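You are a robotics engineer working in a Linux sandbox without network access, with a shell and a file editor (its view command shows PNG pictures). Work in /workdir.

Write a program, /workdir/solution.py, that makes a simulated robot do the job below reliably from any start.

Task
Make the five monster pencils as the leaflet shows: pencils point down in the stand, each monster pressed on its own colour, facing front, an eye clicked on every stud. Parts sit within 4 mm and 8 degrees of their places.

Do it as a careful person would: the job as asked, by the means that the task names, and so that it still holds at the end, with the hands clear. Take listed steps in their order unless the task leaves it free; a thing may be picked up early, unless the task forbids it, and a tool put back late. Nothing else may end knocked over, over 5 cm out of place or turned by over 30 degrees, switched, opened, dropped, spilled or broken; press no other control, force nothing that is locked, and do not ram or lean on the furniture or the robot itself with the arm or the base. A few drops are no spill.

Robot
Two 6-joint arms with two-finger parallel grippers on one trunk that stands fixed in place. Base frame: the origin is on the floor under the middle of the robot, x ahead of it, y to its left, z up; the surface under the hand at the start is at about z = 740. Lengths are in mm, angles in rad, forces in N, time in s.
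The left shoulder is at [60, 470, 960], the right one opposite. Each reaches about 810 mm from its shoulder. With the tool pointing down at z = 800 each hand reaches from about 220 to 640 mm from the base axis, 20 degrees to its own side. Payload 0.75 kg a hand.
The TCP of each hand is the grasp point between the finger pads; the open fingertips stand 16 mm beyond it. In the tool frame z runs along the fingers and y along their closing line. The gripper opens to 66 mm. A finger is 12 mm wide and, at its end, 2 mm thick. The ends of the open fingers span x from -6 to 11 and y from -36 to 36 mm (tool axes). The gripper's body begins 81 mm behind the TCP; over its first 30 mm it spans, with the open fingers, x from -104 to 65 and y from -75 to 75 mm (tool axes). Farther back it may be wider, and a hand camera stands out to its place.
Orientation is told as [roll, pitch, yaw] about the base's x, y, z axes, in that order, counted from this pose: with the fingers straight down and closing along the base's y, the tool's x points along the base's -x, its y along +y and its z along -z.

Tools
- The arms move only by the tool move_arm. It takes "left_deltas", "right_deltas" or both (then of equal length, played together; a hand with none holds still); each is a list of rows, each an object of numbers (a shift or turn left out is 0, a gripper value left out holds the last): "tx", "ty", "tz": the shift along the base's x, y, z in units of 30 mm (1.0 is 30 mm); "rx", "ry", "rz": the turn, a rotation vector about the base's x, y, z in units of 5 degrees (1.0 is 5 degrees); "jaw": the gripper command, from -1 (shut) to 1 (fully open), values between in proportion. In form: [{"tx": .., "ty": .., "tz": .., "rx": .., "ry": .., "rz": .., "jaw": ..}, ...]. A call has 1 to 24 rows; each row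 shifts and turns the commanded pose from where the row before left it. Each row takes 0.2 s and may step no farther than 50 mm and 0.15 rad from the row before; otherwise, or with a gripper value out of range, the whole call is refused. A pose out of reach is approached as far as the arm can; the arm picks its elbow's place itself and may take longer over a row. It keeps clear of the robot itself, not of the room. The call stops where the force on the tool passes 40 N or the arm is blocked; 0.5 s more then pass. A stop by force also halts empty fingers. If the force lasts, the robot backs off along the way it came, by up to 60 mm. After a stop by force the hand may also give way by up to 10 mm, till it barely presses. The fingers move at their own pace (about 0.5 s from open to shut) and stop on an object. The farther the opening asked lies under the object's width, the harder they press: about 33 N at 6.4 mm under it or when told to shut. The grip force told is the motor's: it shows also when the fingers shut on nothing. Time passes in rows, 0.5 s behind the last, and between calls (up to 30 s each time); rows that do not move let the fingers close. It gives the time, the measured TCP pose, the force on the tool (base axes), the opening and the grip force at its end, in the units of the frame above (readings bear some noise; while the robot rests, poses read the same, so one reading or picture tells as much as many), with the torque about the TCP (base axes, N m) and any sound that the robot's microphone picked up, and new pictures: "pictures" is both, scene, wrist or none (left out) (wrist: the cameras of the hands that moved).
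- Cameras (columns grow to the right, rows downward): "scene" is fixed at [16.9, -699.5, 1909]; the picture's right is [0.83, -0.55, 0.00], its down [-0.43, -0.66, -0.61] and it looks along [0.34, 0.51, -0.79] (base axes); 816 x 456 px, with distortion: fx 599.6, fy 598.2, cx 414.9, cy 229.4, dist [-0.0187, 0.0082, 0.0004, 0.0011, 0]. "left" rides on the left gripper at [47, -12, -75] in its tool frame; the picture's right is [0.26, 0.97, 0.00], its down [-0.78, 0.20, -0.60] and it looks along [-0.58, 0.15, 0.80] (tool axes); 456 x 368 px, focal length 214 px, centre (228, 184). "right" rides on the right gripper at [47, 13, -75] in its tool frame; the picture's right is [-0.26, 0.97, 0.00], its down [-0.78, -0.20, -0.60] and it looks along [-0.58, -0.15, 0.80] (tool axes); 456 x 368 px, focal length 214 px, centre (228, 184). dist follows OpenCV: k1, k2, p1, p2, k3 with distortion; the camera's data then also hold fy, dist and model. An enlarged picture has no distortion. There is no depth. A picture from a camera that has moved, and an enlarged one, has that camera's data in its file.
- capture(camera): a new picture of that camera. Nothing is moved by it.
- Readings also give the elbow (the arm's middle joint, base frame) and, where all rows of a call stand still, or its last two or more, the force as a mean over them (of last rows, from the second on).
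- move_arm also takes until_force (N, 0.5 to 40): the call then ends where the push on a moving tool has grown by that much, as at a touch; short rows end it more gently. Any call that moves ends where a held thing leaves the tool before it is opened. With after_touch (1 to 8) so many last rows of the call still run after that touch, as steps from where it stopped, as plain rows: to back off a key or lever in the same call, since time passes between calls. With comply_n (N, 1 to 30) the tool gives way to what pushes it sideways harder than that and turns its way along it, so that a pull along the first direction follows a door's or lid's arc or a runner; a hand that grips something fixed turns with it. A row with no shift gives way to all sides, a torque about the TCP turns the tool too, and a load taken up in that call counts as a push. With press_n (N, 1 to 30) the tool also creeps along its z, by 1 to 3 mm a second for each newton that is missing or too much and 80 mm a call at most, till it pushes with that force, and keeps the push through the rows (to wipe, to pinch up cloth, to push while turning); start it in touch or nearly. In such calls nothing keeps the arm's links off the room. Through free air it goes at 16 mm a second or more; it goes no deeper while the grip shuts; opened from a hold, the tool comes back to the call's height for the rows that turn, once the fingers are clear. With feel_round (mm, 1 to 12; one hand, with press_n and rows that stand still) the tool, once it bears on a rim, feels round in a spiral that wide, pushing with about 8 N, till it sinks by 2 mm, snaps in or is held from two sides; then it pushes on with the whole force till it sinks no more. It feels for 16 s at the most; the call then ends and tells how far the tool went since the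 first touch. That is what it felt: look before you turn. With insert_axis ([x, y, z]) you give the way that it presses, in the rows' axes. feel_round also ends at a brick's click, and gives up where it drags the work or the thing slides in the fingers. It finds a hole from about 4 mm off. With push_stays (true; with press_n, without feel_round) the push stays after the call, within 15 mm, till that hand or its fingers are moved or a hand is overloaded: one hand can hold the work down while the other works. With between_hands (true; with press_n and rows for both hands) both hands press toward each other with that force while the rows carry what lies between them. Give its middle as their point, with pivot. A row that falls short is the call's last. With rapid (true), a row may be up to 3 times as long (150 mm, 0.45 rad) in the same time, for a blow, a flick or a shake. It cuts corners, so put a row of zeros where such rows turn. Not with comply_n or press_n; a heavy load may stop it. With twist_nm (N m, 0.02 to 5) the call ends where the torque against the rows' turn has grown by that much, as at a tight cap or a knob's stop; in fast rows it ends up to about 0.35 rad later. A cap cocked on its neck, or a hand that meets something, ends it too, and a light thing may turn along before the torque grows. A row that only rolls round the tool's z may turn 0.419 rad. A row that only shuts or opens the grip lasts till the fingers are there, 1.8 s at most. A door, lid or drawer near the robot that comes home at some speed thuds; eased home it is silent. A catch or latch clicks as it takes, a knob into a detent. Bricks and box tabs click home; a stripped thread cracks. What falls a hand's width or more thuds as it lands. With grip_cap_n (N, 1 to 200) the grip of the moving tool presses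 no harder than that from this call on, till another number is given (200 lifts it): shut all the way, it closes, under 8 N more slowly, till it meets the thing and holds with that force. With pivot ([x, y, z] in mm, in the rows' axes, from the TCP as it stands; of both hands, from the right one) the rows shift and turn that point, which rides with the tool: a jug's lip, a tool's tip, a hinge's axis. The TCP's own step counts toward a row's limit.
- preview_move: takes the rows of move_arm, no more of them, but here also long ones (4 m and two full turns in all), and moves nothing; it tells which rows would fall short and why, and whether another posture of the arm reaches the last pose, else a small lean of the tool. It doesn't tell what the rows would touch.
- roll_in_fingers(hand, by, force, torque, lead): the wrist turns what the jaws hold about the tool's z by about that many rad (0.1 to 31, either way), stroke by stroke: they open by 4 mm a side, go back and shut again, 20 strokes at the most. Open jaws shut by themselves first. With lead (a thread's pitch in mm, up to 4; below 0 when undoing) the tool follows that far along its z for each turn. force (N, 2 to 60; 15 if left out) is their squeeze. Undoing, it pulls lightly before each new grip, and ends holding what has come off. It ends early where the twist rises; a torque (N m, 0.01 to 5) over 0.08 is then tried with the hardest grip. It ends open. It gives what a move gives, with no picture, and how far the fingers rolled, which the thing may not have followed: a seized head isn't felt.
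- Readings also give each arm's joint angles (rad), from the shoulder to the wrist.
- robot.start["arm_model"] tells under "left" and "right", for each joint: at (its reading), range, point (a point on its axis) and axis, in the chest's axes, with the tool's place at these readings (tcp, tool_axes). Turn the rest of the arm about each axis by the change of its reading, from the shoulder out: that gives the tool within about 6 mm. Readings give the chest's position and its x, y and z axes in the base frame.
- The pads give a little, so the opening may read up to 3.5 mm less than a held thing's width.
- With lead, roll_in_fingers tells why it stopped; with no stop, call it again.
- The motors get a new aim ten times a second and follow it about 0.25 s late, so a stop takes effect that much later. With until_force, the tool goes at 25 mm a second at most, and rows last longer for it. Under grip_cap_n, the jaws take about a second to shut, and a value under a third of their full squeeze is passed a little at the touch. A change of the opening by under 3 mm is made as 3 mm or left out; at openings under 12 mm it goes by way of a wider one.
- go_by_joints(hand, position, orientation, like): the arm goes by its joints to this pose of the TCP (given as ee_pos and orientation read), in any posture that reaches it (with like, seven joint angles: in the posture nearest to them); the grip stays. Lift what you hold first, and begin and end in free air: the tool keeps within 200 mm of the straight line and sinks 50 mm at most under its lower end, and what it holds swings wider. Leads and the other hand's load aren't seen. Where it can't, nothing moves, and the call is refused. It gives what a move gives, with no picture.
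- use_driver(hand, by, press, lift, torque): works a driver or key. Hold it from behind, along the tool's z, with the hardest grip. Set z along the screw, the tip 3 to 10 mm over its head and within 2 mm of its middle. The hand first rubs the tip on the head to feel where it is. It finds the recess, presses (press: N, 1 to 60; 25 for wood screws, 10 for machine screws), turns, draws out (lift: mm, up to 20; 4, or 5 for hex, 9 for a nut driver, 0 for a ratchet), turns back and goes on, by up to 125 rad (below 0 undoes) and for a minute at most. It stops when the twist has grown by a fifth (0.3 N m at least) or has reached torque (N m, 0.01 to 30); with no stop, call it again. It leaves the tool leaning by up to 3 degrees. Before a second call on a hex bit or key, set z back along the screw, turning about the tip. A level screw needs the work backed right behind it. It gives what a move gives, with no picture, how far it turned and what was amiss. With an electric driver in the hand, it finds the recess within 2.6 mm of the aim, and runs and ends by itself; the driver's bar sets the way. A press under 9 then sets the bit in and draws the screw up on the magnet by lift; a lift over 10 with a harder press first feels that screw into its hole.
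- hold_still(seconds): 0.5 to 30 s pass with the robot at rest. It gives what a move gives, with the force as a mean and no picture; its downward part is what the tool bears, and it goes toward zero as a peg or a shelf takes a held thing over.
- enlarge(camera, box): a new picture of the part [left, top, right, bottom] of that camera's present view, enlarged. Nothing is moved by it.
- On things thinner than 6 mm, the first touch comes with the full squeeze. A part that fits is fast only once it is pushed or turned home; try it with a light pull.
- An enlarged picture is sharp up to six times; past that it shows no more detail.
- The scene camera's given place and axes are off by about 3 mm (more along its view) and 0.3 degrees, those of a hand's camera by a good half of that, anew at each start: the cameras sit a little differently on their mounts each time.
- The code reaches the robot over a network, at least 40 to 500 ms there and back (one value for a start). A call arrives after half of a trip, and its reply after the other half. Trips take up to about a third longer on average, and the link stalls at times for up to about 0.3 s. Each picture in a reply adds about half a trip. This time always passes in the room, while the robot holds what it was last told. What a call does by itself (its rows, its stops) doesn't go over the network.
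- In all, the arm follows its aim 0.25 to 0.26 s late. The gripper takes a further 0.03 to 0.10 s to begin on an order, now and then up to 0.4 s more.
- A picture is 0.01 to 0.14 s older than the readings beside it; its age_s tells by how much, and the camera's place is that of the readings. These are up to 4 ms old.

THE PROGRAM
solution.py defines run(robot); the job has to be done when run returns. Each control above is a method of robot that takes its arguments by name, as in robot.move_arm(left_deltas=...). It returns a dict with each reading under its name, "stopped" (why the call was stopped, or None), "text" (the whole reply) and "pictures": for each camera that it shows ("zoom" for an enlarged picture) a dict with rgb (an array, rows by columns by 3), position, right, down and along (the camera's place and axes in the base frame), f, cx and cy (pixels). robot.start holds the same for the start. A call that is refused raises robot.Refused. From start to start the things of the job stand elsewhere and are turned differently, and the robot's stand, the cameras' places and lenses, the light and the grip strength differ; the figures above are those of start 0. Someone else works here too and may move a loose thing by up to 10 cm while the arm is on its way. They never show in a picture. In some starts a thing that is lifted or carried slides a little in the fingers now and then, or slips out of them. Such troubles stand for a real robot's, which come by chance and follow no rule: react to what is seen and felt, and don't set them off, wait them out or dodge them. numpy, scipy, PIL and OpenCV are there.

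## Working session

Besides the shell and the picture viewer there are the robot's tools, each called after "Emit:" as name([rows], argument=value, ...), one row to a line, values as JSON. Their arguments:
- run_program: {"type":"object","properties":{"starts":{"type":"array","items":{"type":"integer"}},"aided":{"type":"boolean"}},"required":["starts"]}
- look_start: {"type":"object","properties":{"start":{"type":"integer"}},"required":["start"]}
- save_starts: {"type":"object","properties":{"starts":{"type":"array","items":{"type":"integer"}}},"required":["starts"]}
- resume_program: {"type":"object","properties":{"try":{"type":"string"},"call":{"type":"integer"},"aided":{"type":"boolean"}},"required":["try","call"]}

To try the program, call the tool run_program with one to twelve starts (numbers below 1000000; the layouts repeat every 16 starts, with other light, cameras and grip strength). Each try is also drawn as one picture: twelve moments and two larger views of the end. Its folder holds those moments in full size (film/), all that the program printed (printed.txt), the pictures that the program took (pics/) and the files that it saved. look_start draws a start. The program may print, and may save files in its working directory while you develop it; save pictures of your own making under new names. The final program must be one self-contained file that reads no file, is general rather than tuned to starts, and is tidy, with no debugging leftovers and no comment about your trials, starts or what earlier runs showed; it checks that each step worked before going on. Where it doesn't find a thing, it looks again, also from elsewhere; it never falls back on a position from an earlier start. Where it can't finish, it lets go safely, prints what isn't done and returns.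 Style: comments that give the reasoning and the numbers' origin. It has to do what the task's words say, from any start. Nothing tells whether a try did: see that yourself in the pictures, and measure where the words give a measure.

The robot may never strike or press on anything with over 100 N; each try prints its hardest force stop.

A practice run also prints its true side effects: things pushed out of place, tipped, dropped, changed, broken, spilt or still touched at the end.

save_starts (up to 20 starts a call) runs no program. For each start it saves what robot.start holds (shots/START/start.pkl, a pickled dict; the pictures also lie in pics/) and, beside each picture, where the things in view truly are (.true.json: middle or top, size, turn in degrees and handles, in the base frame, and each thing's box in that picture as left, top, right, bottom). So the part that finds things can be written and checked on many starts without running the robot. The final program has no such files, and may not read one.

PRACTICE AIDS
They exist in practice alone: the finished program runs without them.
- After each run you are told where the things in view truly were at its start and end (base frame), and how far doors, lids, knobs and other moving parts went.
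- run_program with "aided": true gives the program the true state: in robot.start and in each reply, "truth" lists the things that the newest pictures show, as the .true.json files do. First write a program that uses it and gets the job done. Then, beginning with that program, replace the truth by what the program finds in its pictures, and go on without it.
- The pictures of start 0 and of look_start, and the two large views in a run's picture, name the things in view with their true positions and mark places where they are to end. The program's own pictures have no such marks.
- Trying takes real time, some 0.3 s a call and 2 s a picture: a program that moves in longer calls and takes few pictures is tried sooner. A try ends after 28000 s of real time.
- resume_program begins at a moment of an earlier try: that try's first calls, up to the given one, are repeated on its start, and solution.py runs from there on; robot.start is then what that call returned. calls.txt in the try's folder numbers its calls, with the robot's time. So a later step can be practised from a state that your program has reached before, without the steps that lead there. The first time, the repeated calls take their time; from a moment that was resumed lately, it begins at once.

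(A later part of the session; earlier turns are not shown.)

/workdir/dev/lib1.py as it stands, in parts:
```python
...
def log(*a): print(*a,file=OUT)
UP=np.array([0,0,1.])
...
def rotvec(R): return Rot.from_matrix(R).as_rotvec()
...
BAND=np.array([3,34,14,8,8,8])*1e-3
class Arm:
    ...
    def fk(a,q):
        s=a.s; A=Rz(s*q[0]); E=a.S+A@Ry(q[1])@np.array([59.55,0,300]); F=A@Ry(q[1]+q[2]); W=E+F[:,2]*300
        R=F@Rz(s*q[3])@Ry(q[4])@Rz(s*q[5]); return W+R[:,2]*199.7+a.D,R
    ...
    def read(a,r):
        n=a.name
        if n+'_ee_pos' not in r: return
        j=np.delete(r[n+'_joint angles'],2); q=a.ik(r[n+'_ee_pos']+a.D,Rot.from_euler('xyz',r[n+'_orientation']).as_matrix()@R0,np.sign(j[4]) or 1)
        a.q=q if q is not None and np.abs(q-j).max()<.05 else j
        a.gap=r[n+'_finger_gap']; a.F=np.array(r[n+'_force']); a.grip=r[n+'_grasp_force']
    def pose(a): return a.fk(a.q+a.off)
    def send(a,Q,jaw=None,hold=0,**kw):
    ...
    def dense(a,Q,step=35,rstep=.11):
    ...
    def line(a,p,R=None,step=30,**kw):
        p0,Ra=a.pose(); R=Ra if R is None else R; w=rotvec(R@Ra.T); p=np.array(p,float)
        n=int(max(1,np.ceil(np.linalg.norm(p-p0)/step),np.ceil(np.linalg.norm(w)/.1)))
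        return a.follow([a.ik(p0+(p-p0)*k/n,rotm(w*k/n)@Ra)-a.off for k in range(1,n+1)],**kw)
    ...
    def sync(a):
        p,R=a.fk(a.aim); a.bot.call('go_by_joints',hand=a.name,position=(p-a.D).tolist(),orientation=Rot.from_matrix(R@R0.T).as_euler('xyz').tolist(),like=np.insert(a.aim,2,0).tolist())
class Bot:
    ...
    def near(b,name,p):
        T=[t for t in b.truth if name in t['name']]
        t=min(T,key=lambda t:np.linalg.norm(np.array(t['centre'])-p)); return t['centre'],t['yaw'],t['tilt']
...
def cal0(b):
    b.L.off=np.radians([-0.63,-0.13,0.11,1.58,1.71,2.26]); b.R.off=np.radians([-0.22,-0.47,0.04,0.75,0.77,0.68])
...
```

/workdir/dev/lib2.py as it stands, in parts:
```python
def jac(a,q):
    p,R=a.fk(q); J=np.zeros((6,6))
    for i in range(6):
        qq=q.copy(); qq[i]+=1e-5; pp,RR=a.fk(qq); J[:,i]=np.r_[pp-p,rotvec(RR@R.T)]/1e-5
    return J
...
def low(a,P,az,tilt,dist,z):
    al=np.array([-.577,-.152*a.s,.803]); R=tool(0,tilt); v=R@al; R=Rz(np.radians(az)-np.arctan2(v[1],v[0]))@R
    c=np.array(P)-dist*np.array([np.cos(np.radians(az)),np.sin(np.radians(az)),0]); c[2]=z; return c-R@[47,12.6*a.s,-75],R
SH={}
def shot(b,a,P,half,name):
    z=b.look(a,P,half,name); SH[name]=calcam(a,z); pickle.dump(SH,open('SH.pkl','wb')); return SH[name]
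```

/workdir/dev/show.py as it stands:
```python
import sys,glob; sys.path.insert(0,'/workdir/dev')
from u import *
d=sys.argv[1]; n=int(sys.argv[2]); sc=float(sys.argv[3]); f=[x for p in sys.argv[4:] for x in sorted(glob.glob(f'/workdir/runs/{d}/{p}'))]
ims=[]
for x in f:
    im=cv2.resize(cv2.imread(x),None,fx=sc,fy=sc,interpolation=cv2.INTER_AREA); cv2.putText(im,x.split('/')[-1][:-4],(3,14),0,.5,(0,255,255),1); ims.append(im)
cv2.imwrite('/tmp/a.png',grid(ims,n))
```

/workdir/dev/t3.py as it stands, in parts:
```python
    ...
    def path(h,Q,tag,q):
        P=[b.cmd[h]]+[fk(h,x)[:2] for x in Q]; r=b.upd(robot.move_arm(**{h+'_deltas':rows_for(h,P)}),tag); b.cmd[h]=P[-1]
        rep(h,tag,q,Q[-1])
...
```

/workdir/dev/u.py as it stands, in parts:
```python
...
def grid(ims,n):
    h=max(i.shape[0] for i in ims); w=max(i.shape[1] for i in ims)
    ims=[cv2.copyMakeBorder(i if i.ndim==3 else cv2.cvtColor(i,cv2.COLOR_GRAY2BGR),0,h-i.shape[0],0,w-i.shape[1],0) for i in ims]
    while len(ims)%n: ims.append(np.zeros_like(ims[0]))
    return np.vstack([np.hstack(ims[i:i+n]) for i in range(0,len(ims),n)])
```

View /tmp/a.png

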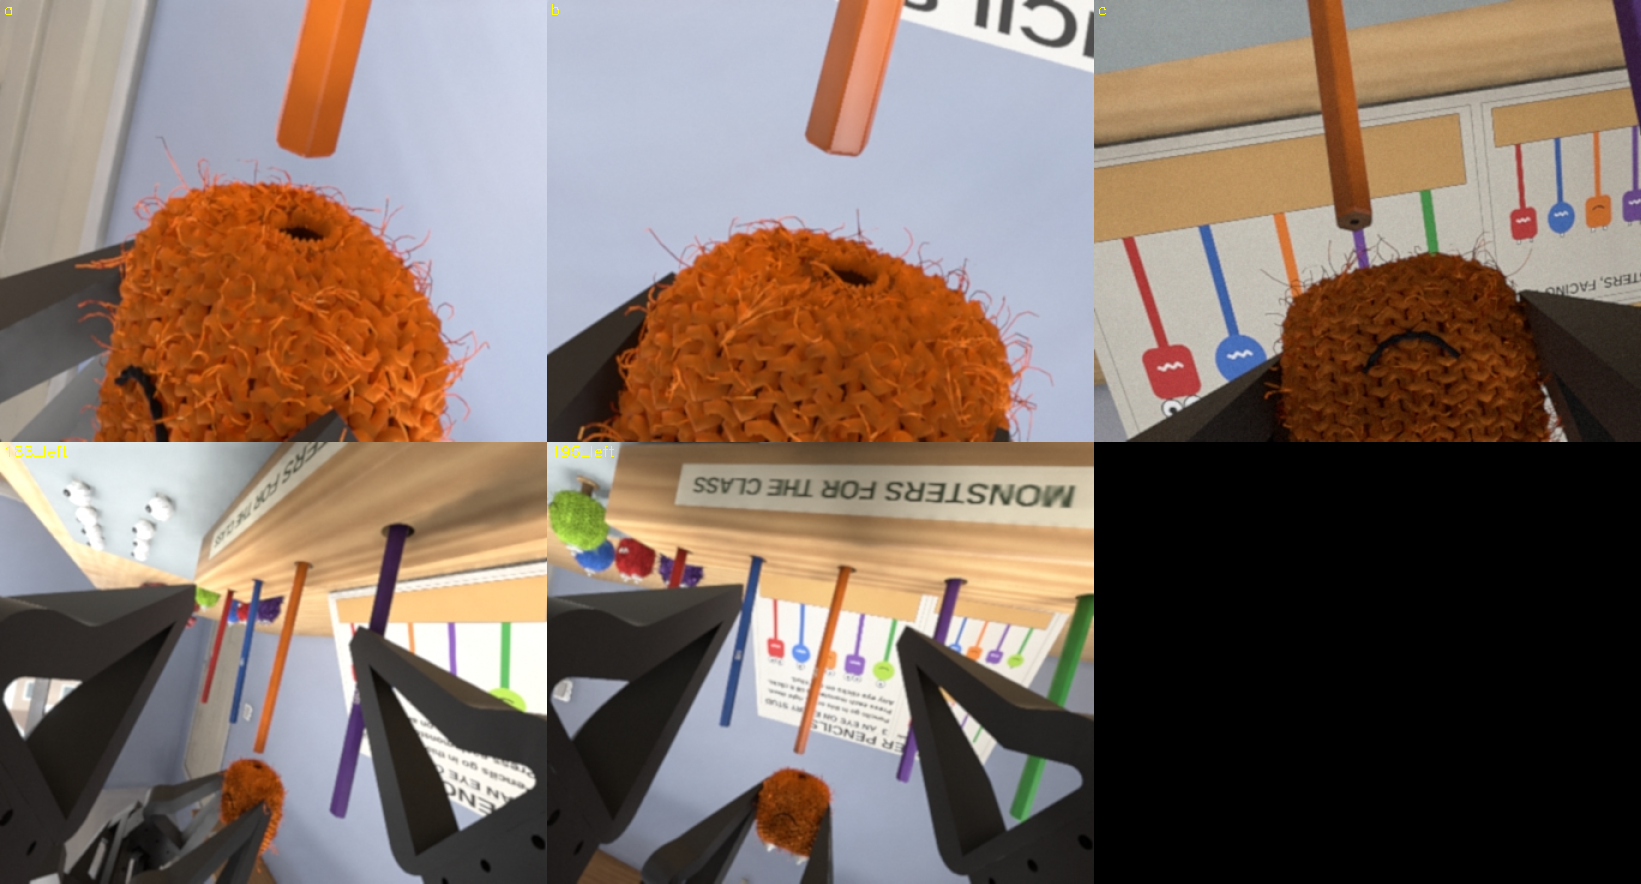

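```bash
cd /workdir; cat > dev/vis1.py <<'E'
def project(v,P):
    Y=(np.asarray(P,float)-v['c'])@v['R']; return v['f']*Y[...,:2]/Y[...,2:]+[v['cx'],v['cy']]
def warp(v,P,U,V,res,ur,vr):
    u=np.arange(ur[0],ur[1],res); w=np.arange(vr[0],vr[1],res); X=P+u[None,:,None]*U+w[:,None,None]*V
    m=(project(v,X)-.5).astype(np.float32); return cv2.remap(v['rgb'],m[...,0],m[...,1],cv2.INTER_LINEAR,borderMode=cv2.BORDER_REPLICATE),u,w
def axes(v,P):
    d=(P-v['c'])*[1,1,0]; d/=np.linalg.norm(d); return d,np.cross(d,UP)
HUE=dict(red=358,orange=22,green=95,blue=218,purple=275); HW=dict(red=12,orange=12,green=45,blue=20,purple=25)
def tint(im,col):
    h=cv2.cvtColor(im.astype(np.float32)/255,cv2.COLOR_RGB2HSV); d=np.abs((h[...,0]-HUE[col]+180)%360-180)
    return np.clip(2-d/HW[col],0,1)*np.clip((h[...,1]-.25)/.2,0,1)
def pencil_top(v,P,col,dbg=None):
    d,s=axes(v,P); im,u,w=warp(v,P,s,UP,.15,(-16,16),(-16,10)); t=tint(im,col); f=cv2.GaussianBlur(im.astype(np.float32),(0,0),1)
    prof=t[w<-6].mean(0); k=np.convolve(prof,np.r_[-np.ones(12),np.ones(48),-np.ones(12)],'same').argmax()
    col_=t[:,k-15:k+16].mean(1); top=np.argmax(np.cumsum(col_-.5))
    rows=np.arange(max(0,top-80),top-12); g=np.linalg.norm(np.gradient(f,axis=1),axis=2)[rows].mean(0)
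    def edge(a,b):
        i=a+g[a:b].argmax(); j=np.arange(i-3,i+4); return (g[j]*u[j]).sum()/g[j].sum()
    l,r=edge(k-33,k-18),edge(k+18,k+34); el=(P-v['c'])[2]/np.linalg.norm((P-v['c'])[:2])
    if dbg is not None:
        o=im.copy(); [cv2.line(o,(int((x+16)/.15),top),(int((x+16)/.15),top-20),(0,255,0)) for x in (l,r)]; dbg.append(o[::-1])
    return P+s*(l+r)/2+UP*(w[top]-3.7*abs(el)),r-l
def socket(v,P,col,dbg=None):
    d,s=axes(v,P); n=(P-v['c'])/np.linalg.norm(P-v['c']); up=np.cross(s,n); im,u,w=warp(v,P,s,up,.15,(-16,16),(-12,12)); V=im.max(2).astype(np.float32); t=tint(im,col)
    y,x=np.mgrid[-45:46,-45:46]*.15; r=np.hypot(x,y/abs(n[2])); inner=(r<3).astype(np.float32); ring=((r>4)&(r<6)).astype(np.float32)
    a,b=cv2.filter2D(V,-1,inner/inner.sum()),cv2.filter2D(V,-1,ring/ring.sum()); sc=(b-a)/(b+5)*cv2.filter2D(t,-1,ring/ring.sum())
    i,j=np.unravel_index(sc.argmax(),sc.shape); Y,X=np.mgrid[:V.shape[0],:V.shape[1]]; near=np.hypot(X-j,(Y-i)/abs(n[2]))*.15<4.8
    m=np.clip((b[i,j]*.6-cv2.GaussianBlur(V,(0,0),1))/(b[i,j]*.2),0,1)*near; j,i=(m*X).sum()/m.sum(),(m*Y).sum()/m.sum()
    if dbg is not None:
        o=im.copy(); cv2.ellipse(o,(int(j),int(i)),(24,int(24*abs(n[2]))),0,0,360,(0,255,0)); dbg.append(o[::-1])
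    return P+s*(u[0]+j*.15)+up*(w[0]+i*.15),sc.max()
def meet(rays):
    A=np.zeros((3,3)); b=np.zeros(3)
    for c,p in rays: d=(p-c)/np.linalg.norm(p-c); M=np.eye(3)-np.outer(d,d); A+=M; b+=M@c
    X=np.linalg.solve(A,b); return X,max(np.linalg.norm(np.cross(X-c,p-c))/np.linalg.norm(p-c) for c,p in rays)
E
cat > /tmp/p.py <<'E'
import sys,os; os.chdir('/tmp'); sys.path.insert(0,'/workdir/dev'); from u import grid
for f in ('lib1','lib2','vis1'): exec(open(f'/workdir/dev/{f}.py').read())
S=pickle.load(open('/workdir/runs/017_start0/SH.pkl','rb')); dbg=[]; top=np.array([522,17,929.5])
a=[(S[n]['c'],pencil_top(S[n],top,'orange',dbg)) for n in 'ab']; b=[(S[n]['c'],socket(S[n],top+[0,0,14],'orange',dbg)) for n in 'ab']
print(a,b); print(meet([(c,x[0]) for c,x in a]),meet([(c,x[0]) for c,x in b]))
print(project(S['c'],meet([(c,x[0]) for c,x in a])[0]),S['c']['f'])
cv2.imwrite('/tmp/a.png',cv2.resize(grid(dbg,4)[:,:,::-1],None,fx=1.7,fy=1.7))
E
python3 /tmp/p.py
```

```text
[(array([440.7, 155.7, 867.9]), (array([523.4,  17.8, 938. ]), np.float64(6.441862892551971))), (array([364.4,  57.8, 868.1]), (array([521.4,  14.6, 927.7]), np.float64(7.205190682984993)))] [(array([440.7, 155.7, 867.9]), (array([526.2,  16.7, 938.5]), np.float32(0.40977478))), (array([364.4,  57.8, 868.1]), (array([522.9,  19.6, 942.9]), np.float32(0.35989422)))]
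(array([525.8,  14.6, 934.4]), np.float64(4.949512184765496)) (array([524.1,  18.9, 940.3]), np.float64(2.936868781158665))
[224.8 172.7] 443.5
```

View /tmp/a.png

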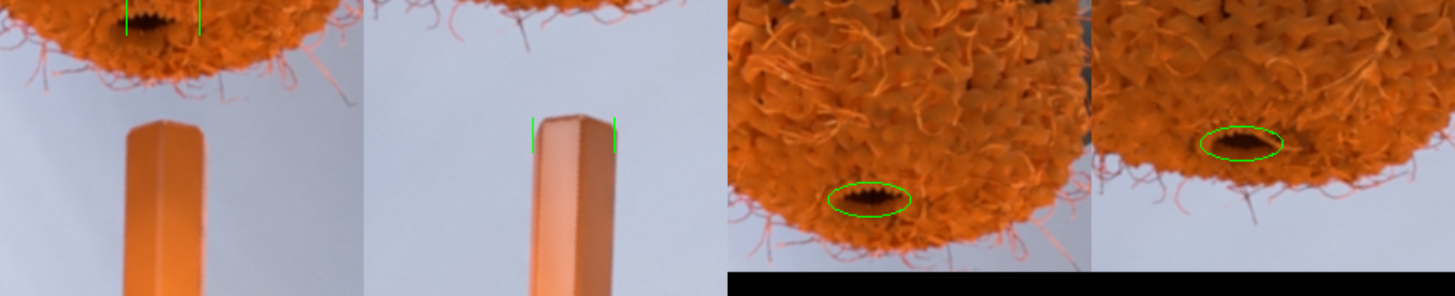

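```bash
cd /workdir; python3 - <<'E'
s=open('dev/vis1.py').read()
s=s.replace("top=np.argmax(np.cumsum(col_-.5))","cs=np.cumsum(col_-.4); end=np.argmax(np.r_[np.maximum.accumulate(cs)-cs>2,True]); top=np.argmax(cs[:end])")
open('dev/vis1.py','w').write(s)
E
cat >> dev/lib2.py <<'E'
COMP=np.array([4,5,1.5,17,3.5,40])*1e-6
def pjac(a,rel):
    J=jac(a,a.q+a.off); r=a.pose()[1]@rel; J[:3]+=np.cross(J[3:].T,r).T; return J
def point(a,rel): p,R=a.pose(); return p+R@rel
def servo(a,rel,P,R,tol=(.35,.35,1.2,1.2,1.2,1.5),tries=10):
    tol=np.array(tol)
    for k in range(tries):
        e=np.r_[P-point(a,rel),np.degrees(rotvec(R@a.pose()[1].T))]
        if (np.abs(e)<tol).all(): break
        J=pjac(a,rel); J[3:]*=57.3; J/=tol[:,None]; best=None
        for m in range(1,64):
            I=[i for i in range(6) if m>>i&1]; d=np.zeros(6); d[I]=np.linalg.solve(J[:,I].T@J[:,I]+np.eye(len(I))*100,J[:,I].T@(e/tol))
            take=(np.sign(d)*BAND/2-a.slack)*(d!=0)
            c=((J@d-e/tol)**2).sum()+((np.linalg.norm(J,axis=0)*(.12*np.abs(take)+.15*np.abs(d)))**2).sum()
            if best is None or c<best[0]: best=(c,d,take)
        _,d,take=best; q0=a.q.copy(); a.send([a.aim+d+take*.7],hold=1)
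        a.slack=np.clip(a.slack+d+take*.7-(a.q-q0),-BAND/2,BAND/2); mv=np.abs(a.q-q0)>2e-3; a.slack[mv&(d!=0)]=(np.sign(d)*BAND/2)[mv&(d!=0)]
    log(' servo',k,np.r_[P-point(a,rel),np.degrees(rotvec(R@a.pose()[1].T))])
def sink(a,rel,xy,mm,loaded,gain=.5):
    J=pjac(a,rel)[:3]; d=-COMP*J[2] if loaded else np.array([0,1.,0,0,0,0]); d=d/-(J[2]@d)*mm
    e=np.r_[xy-point(a,rel)[:2],0]*gain; I=[0,1,2]; d[I]+=np.linalg.solve(J[:,I],e)
    return a.send(a.dense([a.aim,a.aim+d],3),hold=2)
E
cat > dev/t9.py <<'E'
def measure(b,A,L,top,S,col,views,tag):
    ra,rb,dbg,rels=[],[],[],[]; p0=A.pose()[0]
    for i,v in enumerate(views):
        P,Ro=low(L,top,v,55,150,866); L.line(P,Ro); L.send([],hold=1); sh=A.pose()[0]-p0; c=shot(b,L,top+[0,0,8],32,f'{tag}{i}')
        t,w=pencil_top(c,top,col,dbg); s,sc=socket(c,S+sh,col,dbg); ra.append((c['c'],t)); rb.append((c['c']-sh,s-sh)); log('  view',t,round(w,1),s,round(sc,2))
    (T,e1),(S,e2)=meet(ra),meet(rb); S=S+sh; p,R=A.pose(); log(tag,'top',T,'S-T',S-T,round(e1,1),round(e2,1))
    cv2.imwrite(tag+'_d.png',np.hstack([x[:160,:,::-1] for x in dbg])); return T,R.T@(S-p)
def run(robot):
    b=Bot(robot); cal0(b); L,A=b.L,b.R; L.sync(); A.sync()
    top=np.array([523,16,929.5]); Rp=A.pose()[1]; S=np.array([524,19,941.])
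    top,rel=measure(b,A,L,top,S,'orange',(-15,-60),'a')
    servo(A,rel,top+[0,0,7],Rp)
    top,rel=measure(b,A,L,top,point(A,rel),'orange',(-60,-15),'b')
    servo(A,rel,top+[0,0,4],Rp); A.send([],hold=3); F0=A.F.copy()
    for k in range(40):
        r=sink(A,rel,top[:2],2.5,A.F[2]-F0[2]>5); log(k,point(A,rel)-top,A.F-F0,b.near('monster',top),b.near('pencil',top-[0,0,87]))
        if k%4==3: shot(b,L,top+[0,0,8],45,f's{k:02}')
        if r['stopped'] or A.F[2]-F0[2]>24 or 'click' in r['text']: break
    shot(b,L,top+[0,0,8],45,'t')
E
cat dev/lib1.py dev/lib2.py dev/vis1.py dev/t9.py > solution.py; tail -3 runs/017_start0/calls.txt
```

```text
159 323.1 s move_arm
160 323.9 s enlarge
161 324.7 s enlarge
```

Emit:
resume_program(try="017_start0", call=159, aided=true)

```text
start 0: the program crashed; ended at 326 s after 3 calls; force stops 0; side effects: mp monster orange is still touched; mp monster orange does not stay where it was left; picture: runs/018_start0/film.png
truly, at the start (base frame, mm): class pencil middle [507.0, 347.0, 767.0], turned -90.0 degrees; class pencil middle [507.0, 233.0, 767.0], turned -90.0 degrees; class pencil middle [507.0, 385.0, 767.0], turned -90.0 degrees; class pencil middle [507.0, 309.0, 767.0], turned -90.0 degrees; class pencil middle [507.0, 271.0, 767.0], turned -90.0 degrees; knitted monster middle [530.0, -242.0, 792.0], turned -81.0 degrees; snap-on eye middle [442.0, -101.0, 758.0], turned -98.0 degrees; knitted monster middle [615.0, -205.0, 792.0], turned -90.0 degrees; snap-on eye middle [432.0, -172.0, 758.0], turned -107.0 degrees; snap-on eye middle [432.0, -223.0, 758.0], turned -126.0 degrees; knitted monster middle [530.0, -317.0, 792.0], turned -93.0 degrees; snap-on eye middle [432.0, -276.0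, 758.0], turned -97.0 degrees; snap-on eye middle [377.0, -145.0, 758.0], turned -126.0 degrees; knitted monster middle [615.0, -355.0, 792.0], turned -104.0 degrees; snap-on eye middle [377.0, -199.0, 758.0], turned -50.0 degrees; knitted monster middle [615.0, -280.0, 792.0], turned -85.0 degrees
truly, at the end (base frame, mm): class pencil middle [527.0, 149.0, 842.0], turned -54.0 degrees; class pencil middle [528.0, 84.0, 842.0], turned -92.0 degrees; class pencil middle [524.0, 17.0, 842.0], turned -66.0 degrees; class pencil middle [526.0, -47.0, 842.0], turned -123.0 degrees; class pencil middle [522.0, -113.0, 842.0], turned -87.0 degrees; knitted monster middle [529.0, -242.0, 792.0], turned -81.0 degrees; snap-on eye middle [441.0, -101.0, 758.0], turned -98.0 degrees; knitted monster middle [614.0, -205.0, 792.0], turned -90.0 degrees; snap-on eye middle [431.0, -172.0, 758.0], turned -107.0 degrees; snap-on eye middle [431.0, -223.0, 758.0], turned -126.0 degrees; knitted monster middle [524.0, 19.0, 970.0], turned -92.0 degrees; snap-on eye middle [431.0, -276.0, 758.0], turned -97.0 degrees; snap-on eye middle [376.0, -145.0, 758.0], turned -126.0 degrees; knitted monster middle [614.0, -355.0, 792.0], turned -104.0 degrees; snap-on eye middle [376.0, -199.0, 758.0], turned -50.0 degrees; knitted monster middle [614.0, -280.0, 792.0], turned -85.0 degrees
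Traceback (most recent call last):
  File "solution.py", line 211, in run
    b=Bot(robot); cal0(b); L,A=b.L,b.R; L.sync(); A.sync()
                                                  ~~~~~~^^
  File "solution.py", line 92, in sync
    p,R=a.fk(a.aim); a.bot.call('go_by_joints',hand=a.name,position=(p-a.D).tolist(),orientation=Rot.from_matrix(R@R0.T).as_euler('xyz').tolist(),like=np.insert(a.aim,2,0).tolist())
                     ~~~~~~~~~~^^^^^^^^^^^^^^^^^^^^^^^^^^^^^^^^^^^^^^^^^^^^^^^^^^^^^^^^^^^^^^^^^^^^^^^^^^^^^^^^^^^^^^^^^^^^^^^^^^^^^^^^^^^^^^^^^^^^^^^^^^^^^^^^^^^^^^^^^^^^^^^^^^^^^^
  File "solution.py", line 99, in call
    r=getattr(b.r,name)(**kw); b.n+=1
Refused: it found no way there; nothing moved
```

```bash
cd /workdir; d=$(ls runs | tail -1); cat runs/$d/o.txt | cut -c1-200; python3 dev/show.py $d 3 1 '?_d.png' 's??.png' t.png
```

```text
Traceback (most recent call last):
  File "/workdir/dev/show.py", line 7, in <module>
    cv2.imwrite('/tmp/a.png',grid(ims,n))
                             ~~~~^^^^^^^
  File "/workdir/dev/u.py", line 21, in grid
    h=max(i.shape[0] for i in ims); w=max(i.shape[1] for i in ims)
ValueError: max() iterable argument is empty
```

View /tmp/a.png

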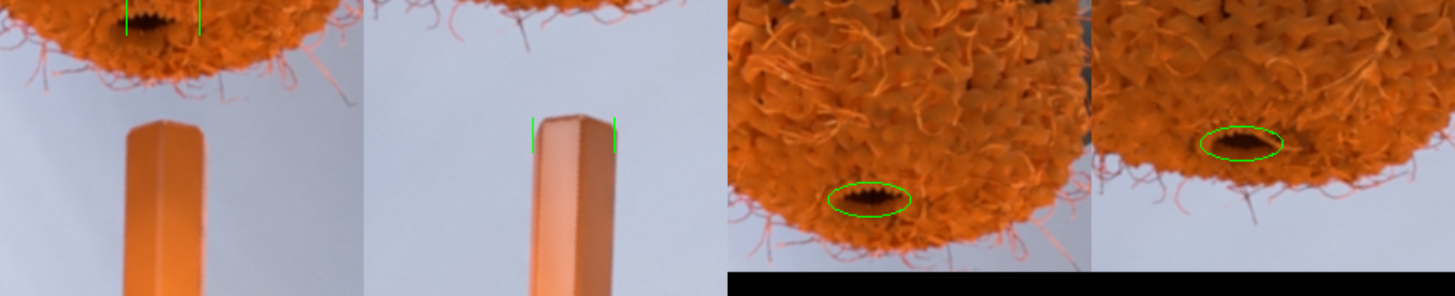

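```bash
cd /workdir; sed -i 's/ L.sync(); A.sync()$//' dev/t9.py; cat dev/lib1.py dev/lib2.py dev/vis1.py dev/t9.py > solution.py
```

```text
(no output)
```

Emit:
resume_program(try="017_start0", call=159, aided=true)

```text
start 0: the program crashed; ended at 344 s after 9 calls; force stops 0; side effects: mp monster orange is still touched; mp pencil green is still touched; mp pencil purple is still touched; mp monster orange does not stay where it was left; picture: runs/019_start0/film.png
truly, at the start (base frame, mm): class pencil middle [507.0, 347.0, 767.0], turned -90.0 degrees; class pencil middle [507.0, 233.0, 767.0], turned -90.0 degrees; class pencil middle [507.0, 385.0, 767.0], turned -90.0 degrees; class pencil middle [507.0, 309.0, 767.0], turned -90.0 degrees; class pencil middle [507.0, 271.0, 767.0], turned -90.0 degrees; knitted monster middle [530.0, -242.0, 792.0], turned -81.0 degrees; snap-on eye middle [442.0, -101.0, 758.0], turned -98.0 degrees; knitted monster middle [615.0, -205.0, 792.0], turned -90.0 degrees; snap-on eye middle [432.0, -172.0, 758.0], turned -107.0 degrees; snap-on eye middle [432.0, -223.0, 758.0], turned -126.0 degrees; knitted monster middle [530.0, -317.0, 792.0], turned -93.0 degrees; snap-on eye middle [432.0, -276.0, 758.0], turned -97.0 degrees; snap-on eye middle [377.0, -145.0, 758.0], turned -126.0 degrees; knitted monster middle [615.0, -355.0, 792.0], turned -104.0 degrees; snap-on eye middle [377.0, -199.0, 758.0], turned -50.0 degrees; knitted monster middle [615.0, -280.0, 792.0], turned -85.0 degrees
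truly, at the end (base frame, mm): class pencil middle [536.0, 150.0, 843.0], turned -39.0 degrees; class pencil middle [534.0, 85.0, 843.0], turned -92.0 degrees; class pencil middle [531.0, 18.0, 843.0], turned -67.0 degrees; class pencil middle [530.0, -47.0, 844.0], turned -125.0 degrees; class pencil middle [529.0, -112.0, 844.0], turned -90.0 degrees; knitted monster middle [529.0, -242.0, 792.0], turned -81.0 degrees; snap-on eye middle [441.0, -101.0, 758.0], turned -98.0 degrees; knitted monster middle [614.0, -205.0, 792.0], turned -90.0 degrees; snap-on eye middle [431.0, -172.0, 758.0], turned -107.0 degrees; snap-on eye middle [431.0, -223.0, 758.0], turned -126.0 degrees; knitted monster middle [524.0, 20.0, 971.0], turned -91.0 degrees; snap-on eye middle [431.0, -276.0, 758.0], turned -97.0 degrees; snap-on eye middle [376.0, -145.0, 758.0], turned -126.0 degrees; knitted monster middle [614.0, -355.0, 792.0], turned -104.0 degrees; snap-on eye middle [376.0, -199.0, 758.0], turned -50.0 degrees; knitted monster middle [614.0, -280.0, 792.0], turned -85.0 degrees
Traceback (most recent call last):
  File "solution.py", line 213, in run
    top,rel=measure(b,A,L,top,S,'orange',(-15,-60),'a')
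            ~~~~~~~^^^^^^^^^^^^^^^^^^^^^^^^^^^^^^^^^^^^
  File "solution.py", line 207, in measure
    t,w=pencil_top(c,top,col,dbg); s,sc=socket(c,S+sh,col,dbg); ra.append((c['c'],t)); rb.append((c['c']-sh,s-sh)); log('  view',t,round(w,1),s,round(sc,2))
        ~~~~~~~~~~^^^^^^^^^^^^^^^
  File "solution.py", line 186, in pencil_top
    l,r=edge(k-33,k-18),edge(k+18,k+34); el=(P-v['c'])[2]/np.linalg.norm((P-v['c'])[:2])
        ~~~~^^^^^^^^^^^
  File "solution.py", line 185, in edge
    i=a+g[a:b].argmax(); j=np.arange(i-3,i+4); return (g[j]*u[j]).sum()/g[j].sum()
        ~~~~~~~~~~~~~^^
ValueError: attempt to get argmax of an empty sequence
```

```bash
cd /workdir; d=$(ls runs | tail -1); cat runs/$d/o.txt | cut -c1-200; python3 dev/show.py $d 3 0.8 '?_d.png' 's??.png' t.png
```

```text
  view [522.6  14.2 927.6] 7.2 [527.5  15.2 940.8] 0.44Traceback (most recent call last):
  File "/workdir/dev/show.py", line 7, in <module>
    cv2.imwrite('/tmp/a.png',grid(ims,n))
                             ~~~~^^^^^^^
  File "/workdir/dev/u.py", line 21, in grid
    h=max(i.shape[0] for i in ims); w=max(i.shape[1] for i in ims)
ValueError: max() iterable argument is empty
```

View /tmp/a.png

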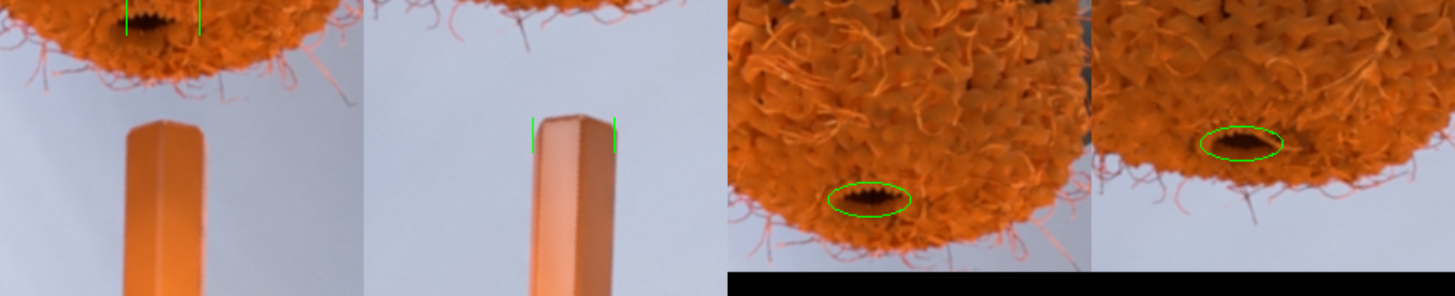

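```bash
cd /workdir; cat > /tmp/p.py <<'E'
import sys,os,json,glob; os.chdir('/tmp'); sys.path.insert(0,'/workdir/dev'); from u import grid
for f in ('lib1','lib2','vis1'): exec(open(f'/workdir/dev/{f}.py').read())
ims=[]
for s in range(16):
    r=pickle.load(open(f'/workdir/shots/{s}/start.pkl','rb')); o=[]
    for n in('left','right'):
        a=Arm(None,n); j=np.delete(r[n+'_joint angles'],2); p,R=a.fk(j); c=r['pictures'][n]
        o+=[p-a.D-r[n+'_ee_pos'],np.round(r[n+'_ee_pos']).astype(int).tolist(),R.T@(c['position']-r[n+'_ee_pos']),c['f']]
    print(s,r['chest position'],*o); ims.append(cv2.resize(r['pictures']['scene']['rgb'][:,:,::-1],None,fx=.5,fy=.5,interpolation=cv2.INTER_AREA))
cv2.imwrite('/tmp/a.png',grid(ims,4))
T=json.load(open(sorted(glob.glob('/workdir/shots/0/pics/*scene.true.json'))[0])); 
for t in (T if isinstance(T,list) else T['things'])[4:9]: print(t)
E
python3 /tmp/p.py | sed 's/  */ /g'; ls runs/010_start0
```

```text
0 [0.0, 0.1, 960.1] [-0.2 0.2 0.1] [310, 170, 1090] [ 46.8 -14. -75.8] 214.5 [-0.1 0.3 -0.3] [332, -122, 982] [ 47.7 12.5 -76. ] 214.5
1 [-0.0, -0.0, 960.1] [-0.4 0.5 0.3] [261, 128, 1099] [ 46.7 -11.6 -75.8] 214.5 [-0.5 0.4 -0.1] [384, -167, 982] [ 47.2 12.5 -75.6] 214.5
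2 [0.1, -0.1, 960.2] [ 0.1 0.2 -0.1] [317, 158, 1081] [ 46.2 -13.4 -76.1] 214.5 [-0.4 0.1 0.3] [333, -118, 1037] [ 47.7 12.3 -75.7] 214.5
3 [0.0, 0.0, 960.1] [ 0.6 0.3 -0.2] [271, 104, 1066] [ 48. -11.7 -75.7] 214.5 [0.1 0.3 0.2] [336, -111, 983] [ 46.8 13.2 -75.5] 214.5
4 [0.0, 0.1, 960.0] [ 0.3 -0.2 0.3] [324, 429, 1087] [ 45.9 -12.4 -75.8] 214.5 [-0.5 -0.1 -0.1] [289, 24, 981] [ 47.4 12. -75.8] 214.5
5 [-0.1, 0.0, 960.1] [-0.2 -0.1 0.6] [439, 310, 1017] [ 46.1 -11.7 -75.9] 214.5 [ 0.2 0.2 -0.5] [339, -97, 983] [ 46.5 12.6 -75.6] 214.5
6 [-0.1, 0.0, 960.0] [ 0. -0.2 0. ] [339, 328, 1055] [ 47.3 -11.5 -76. ] 214.5 [-0.7 0.2 -0.4] [290, -12, 1050] [ 46.8 12.3 -75.7] 214.5
7 [-0.1, -0.1, 959.9] [-0. 0.1 0. ] [370, 195, 1021] [ 46.6 -11.8 -75.8] 214.5 [ 0.1 -0.2 0.1] [263, -122, 1082] [ 47. 12.2 -75.8] 214.5
8 [-0.1, -0.2, 960.1] [-0.6 0. 0.1] [387, 159, 982] [ 47.5 -13.6 -76. ] 214.5 [ 0.3 -0.1 0.6] [333, -710, 1030] [ 47.2 12.3 -75.7] 214.5
9 [-0.1, 0.2, 960.1] [-0.3 0.1 0.4] [307, 178, 1088] [ 46.8 -13.2 -75.9] 214.5 [-0.3 -0.1 0. ] [321, -149, 1056] [ 47.5 12. -75.6] 214.5
10 [-0.1, -0.1, 959.9] [0.3 0.2 0.6] [362, 210, 1007] [ 46.5 -11.1 -76.2] 214.5 [-0.3 0.4 -0.2] [324, -143, 1023] [ 46.7 12.5 -75.7] 214.5
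11 [-0.0, -0.1, 960.0] [-0.3 -0.3 0.3] [404, 288, 1041] [ 48.1 -12.1 -76. ] 214.5 [-0. -0.2 0.2] [351, -47, 1013] [ 47. 12.7 -75.6] 214.5
12 [-0.1, 0.0, 959.9] [-0.4 -0.1 -0.1] [309, 174, 1091] [ 46.2 -11.5 -75.7] 214.5 [-0.5 0.1 0.4] [333, -710, 1016] [ 47. 12.6 -76.1] 214.5
13 [-0.0, -0.1, 960.0] [-0.2 0.1 -0.2] [404, 306, 1056] [ 47.6 -11.6 -75.8] 214.5 [-0.2 0.3 0.1] [344, -82, 1020] [ 47.1 12.6 -75.7] 214.5
14 [-0.0, 0.0, 960.0] [-0.2 0.2 -0.2] [376, 346, 1044] [ 48.4 -11.4 -75.9] 214.5 [-0.4 0.4 0.2] [348, -63, 982] [ 46.8 13.1 -75.7] 214.5
15 [0.1, -0.0, 960.0] [ 0.2 -0. 0.1] [437, 372, 1032] [ 48.2 -12. -76.2] 214.5 [-0.5 0.3 -0.1] [353, -12, 980] [ 47.2 13.3 -75.6] 214.5
{'name': 'class pencil', 'centre': [507.0, 271.0, 767.0], 'size': [8.0, 7.0, 175.0], 'yaw': -90.0, 'tilt': 90, 'foot_top_z': [763.0, 770.0], 'box': [340, 159, 398, 187]}
{'name': 'knitted monster', 'centre': [530.0, -242.0, 792.0], 'size': [45.0, 39.0, 54.0], 'yaw': -81.0, 'tilt': 0, 'foot_top_z': [765.0, 819.0], 'box': [485, 293, 511, 319]}
{'name': 'snap-on eye', 'centre': [442.0, -101.0, 758.0], 'size': [19.0, 21.0, 19.0], 'yaw': -98.0, 'tilt': 0, 'foot_top_z': [749.0, 768.0], 'box': [424, 281, 433, 291]}
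{'name': 'knitted monster', 'centre': [615.0, -205.0, 792.0], 'size': [45.0, 32.0, 54.0], 'yaw': -90.0, 'tilt': 0, 'foot_top_z': [765.0, 819.0], 'box': [505, 262, 531, 290]}
{'name': 'snap-on eye', 'centre': [432.0, -172.0, 758.0], 'size': [19.0, 21.0, 19.0], 'yaw': -107.0, 'tilt': 0, 'foot_top_z': [749.0, 768.0], 'box': [438, 306, 448, 316]}
a2.png
a3.png
a4.png
b2.png
b3.png
b4.png
c2.png
c3.png
c4.png
calls.txt
d2.png
d3.png
d4.png
e2.png
e3.png
e4.png
f2.png
f3.png
f4.png
film
film.png
o.txt
pics
printed.txt
solution.py
```

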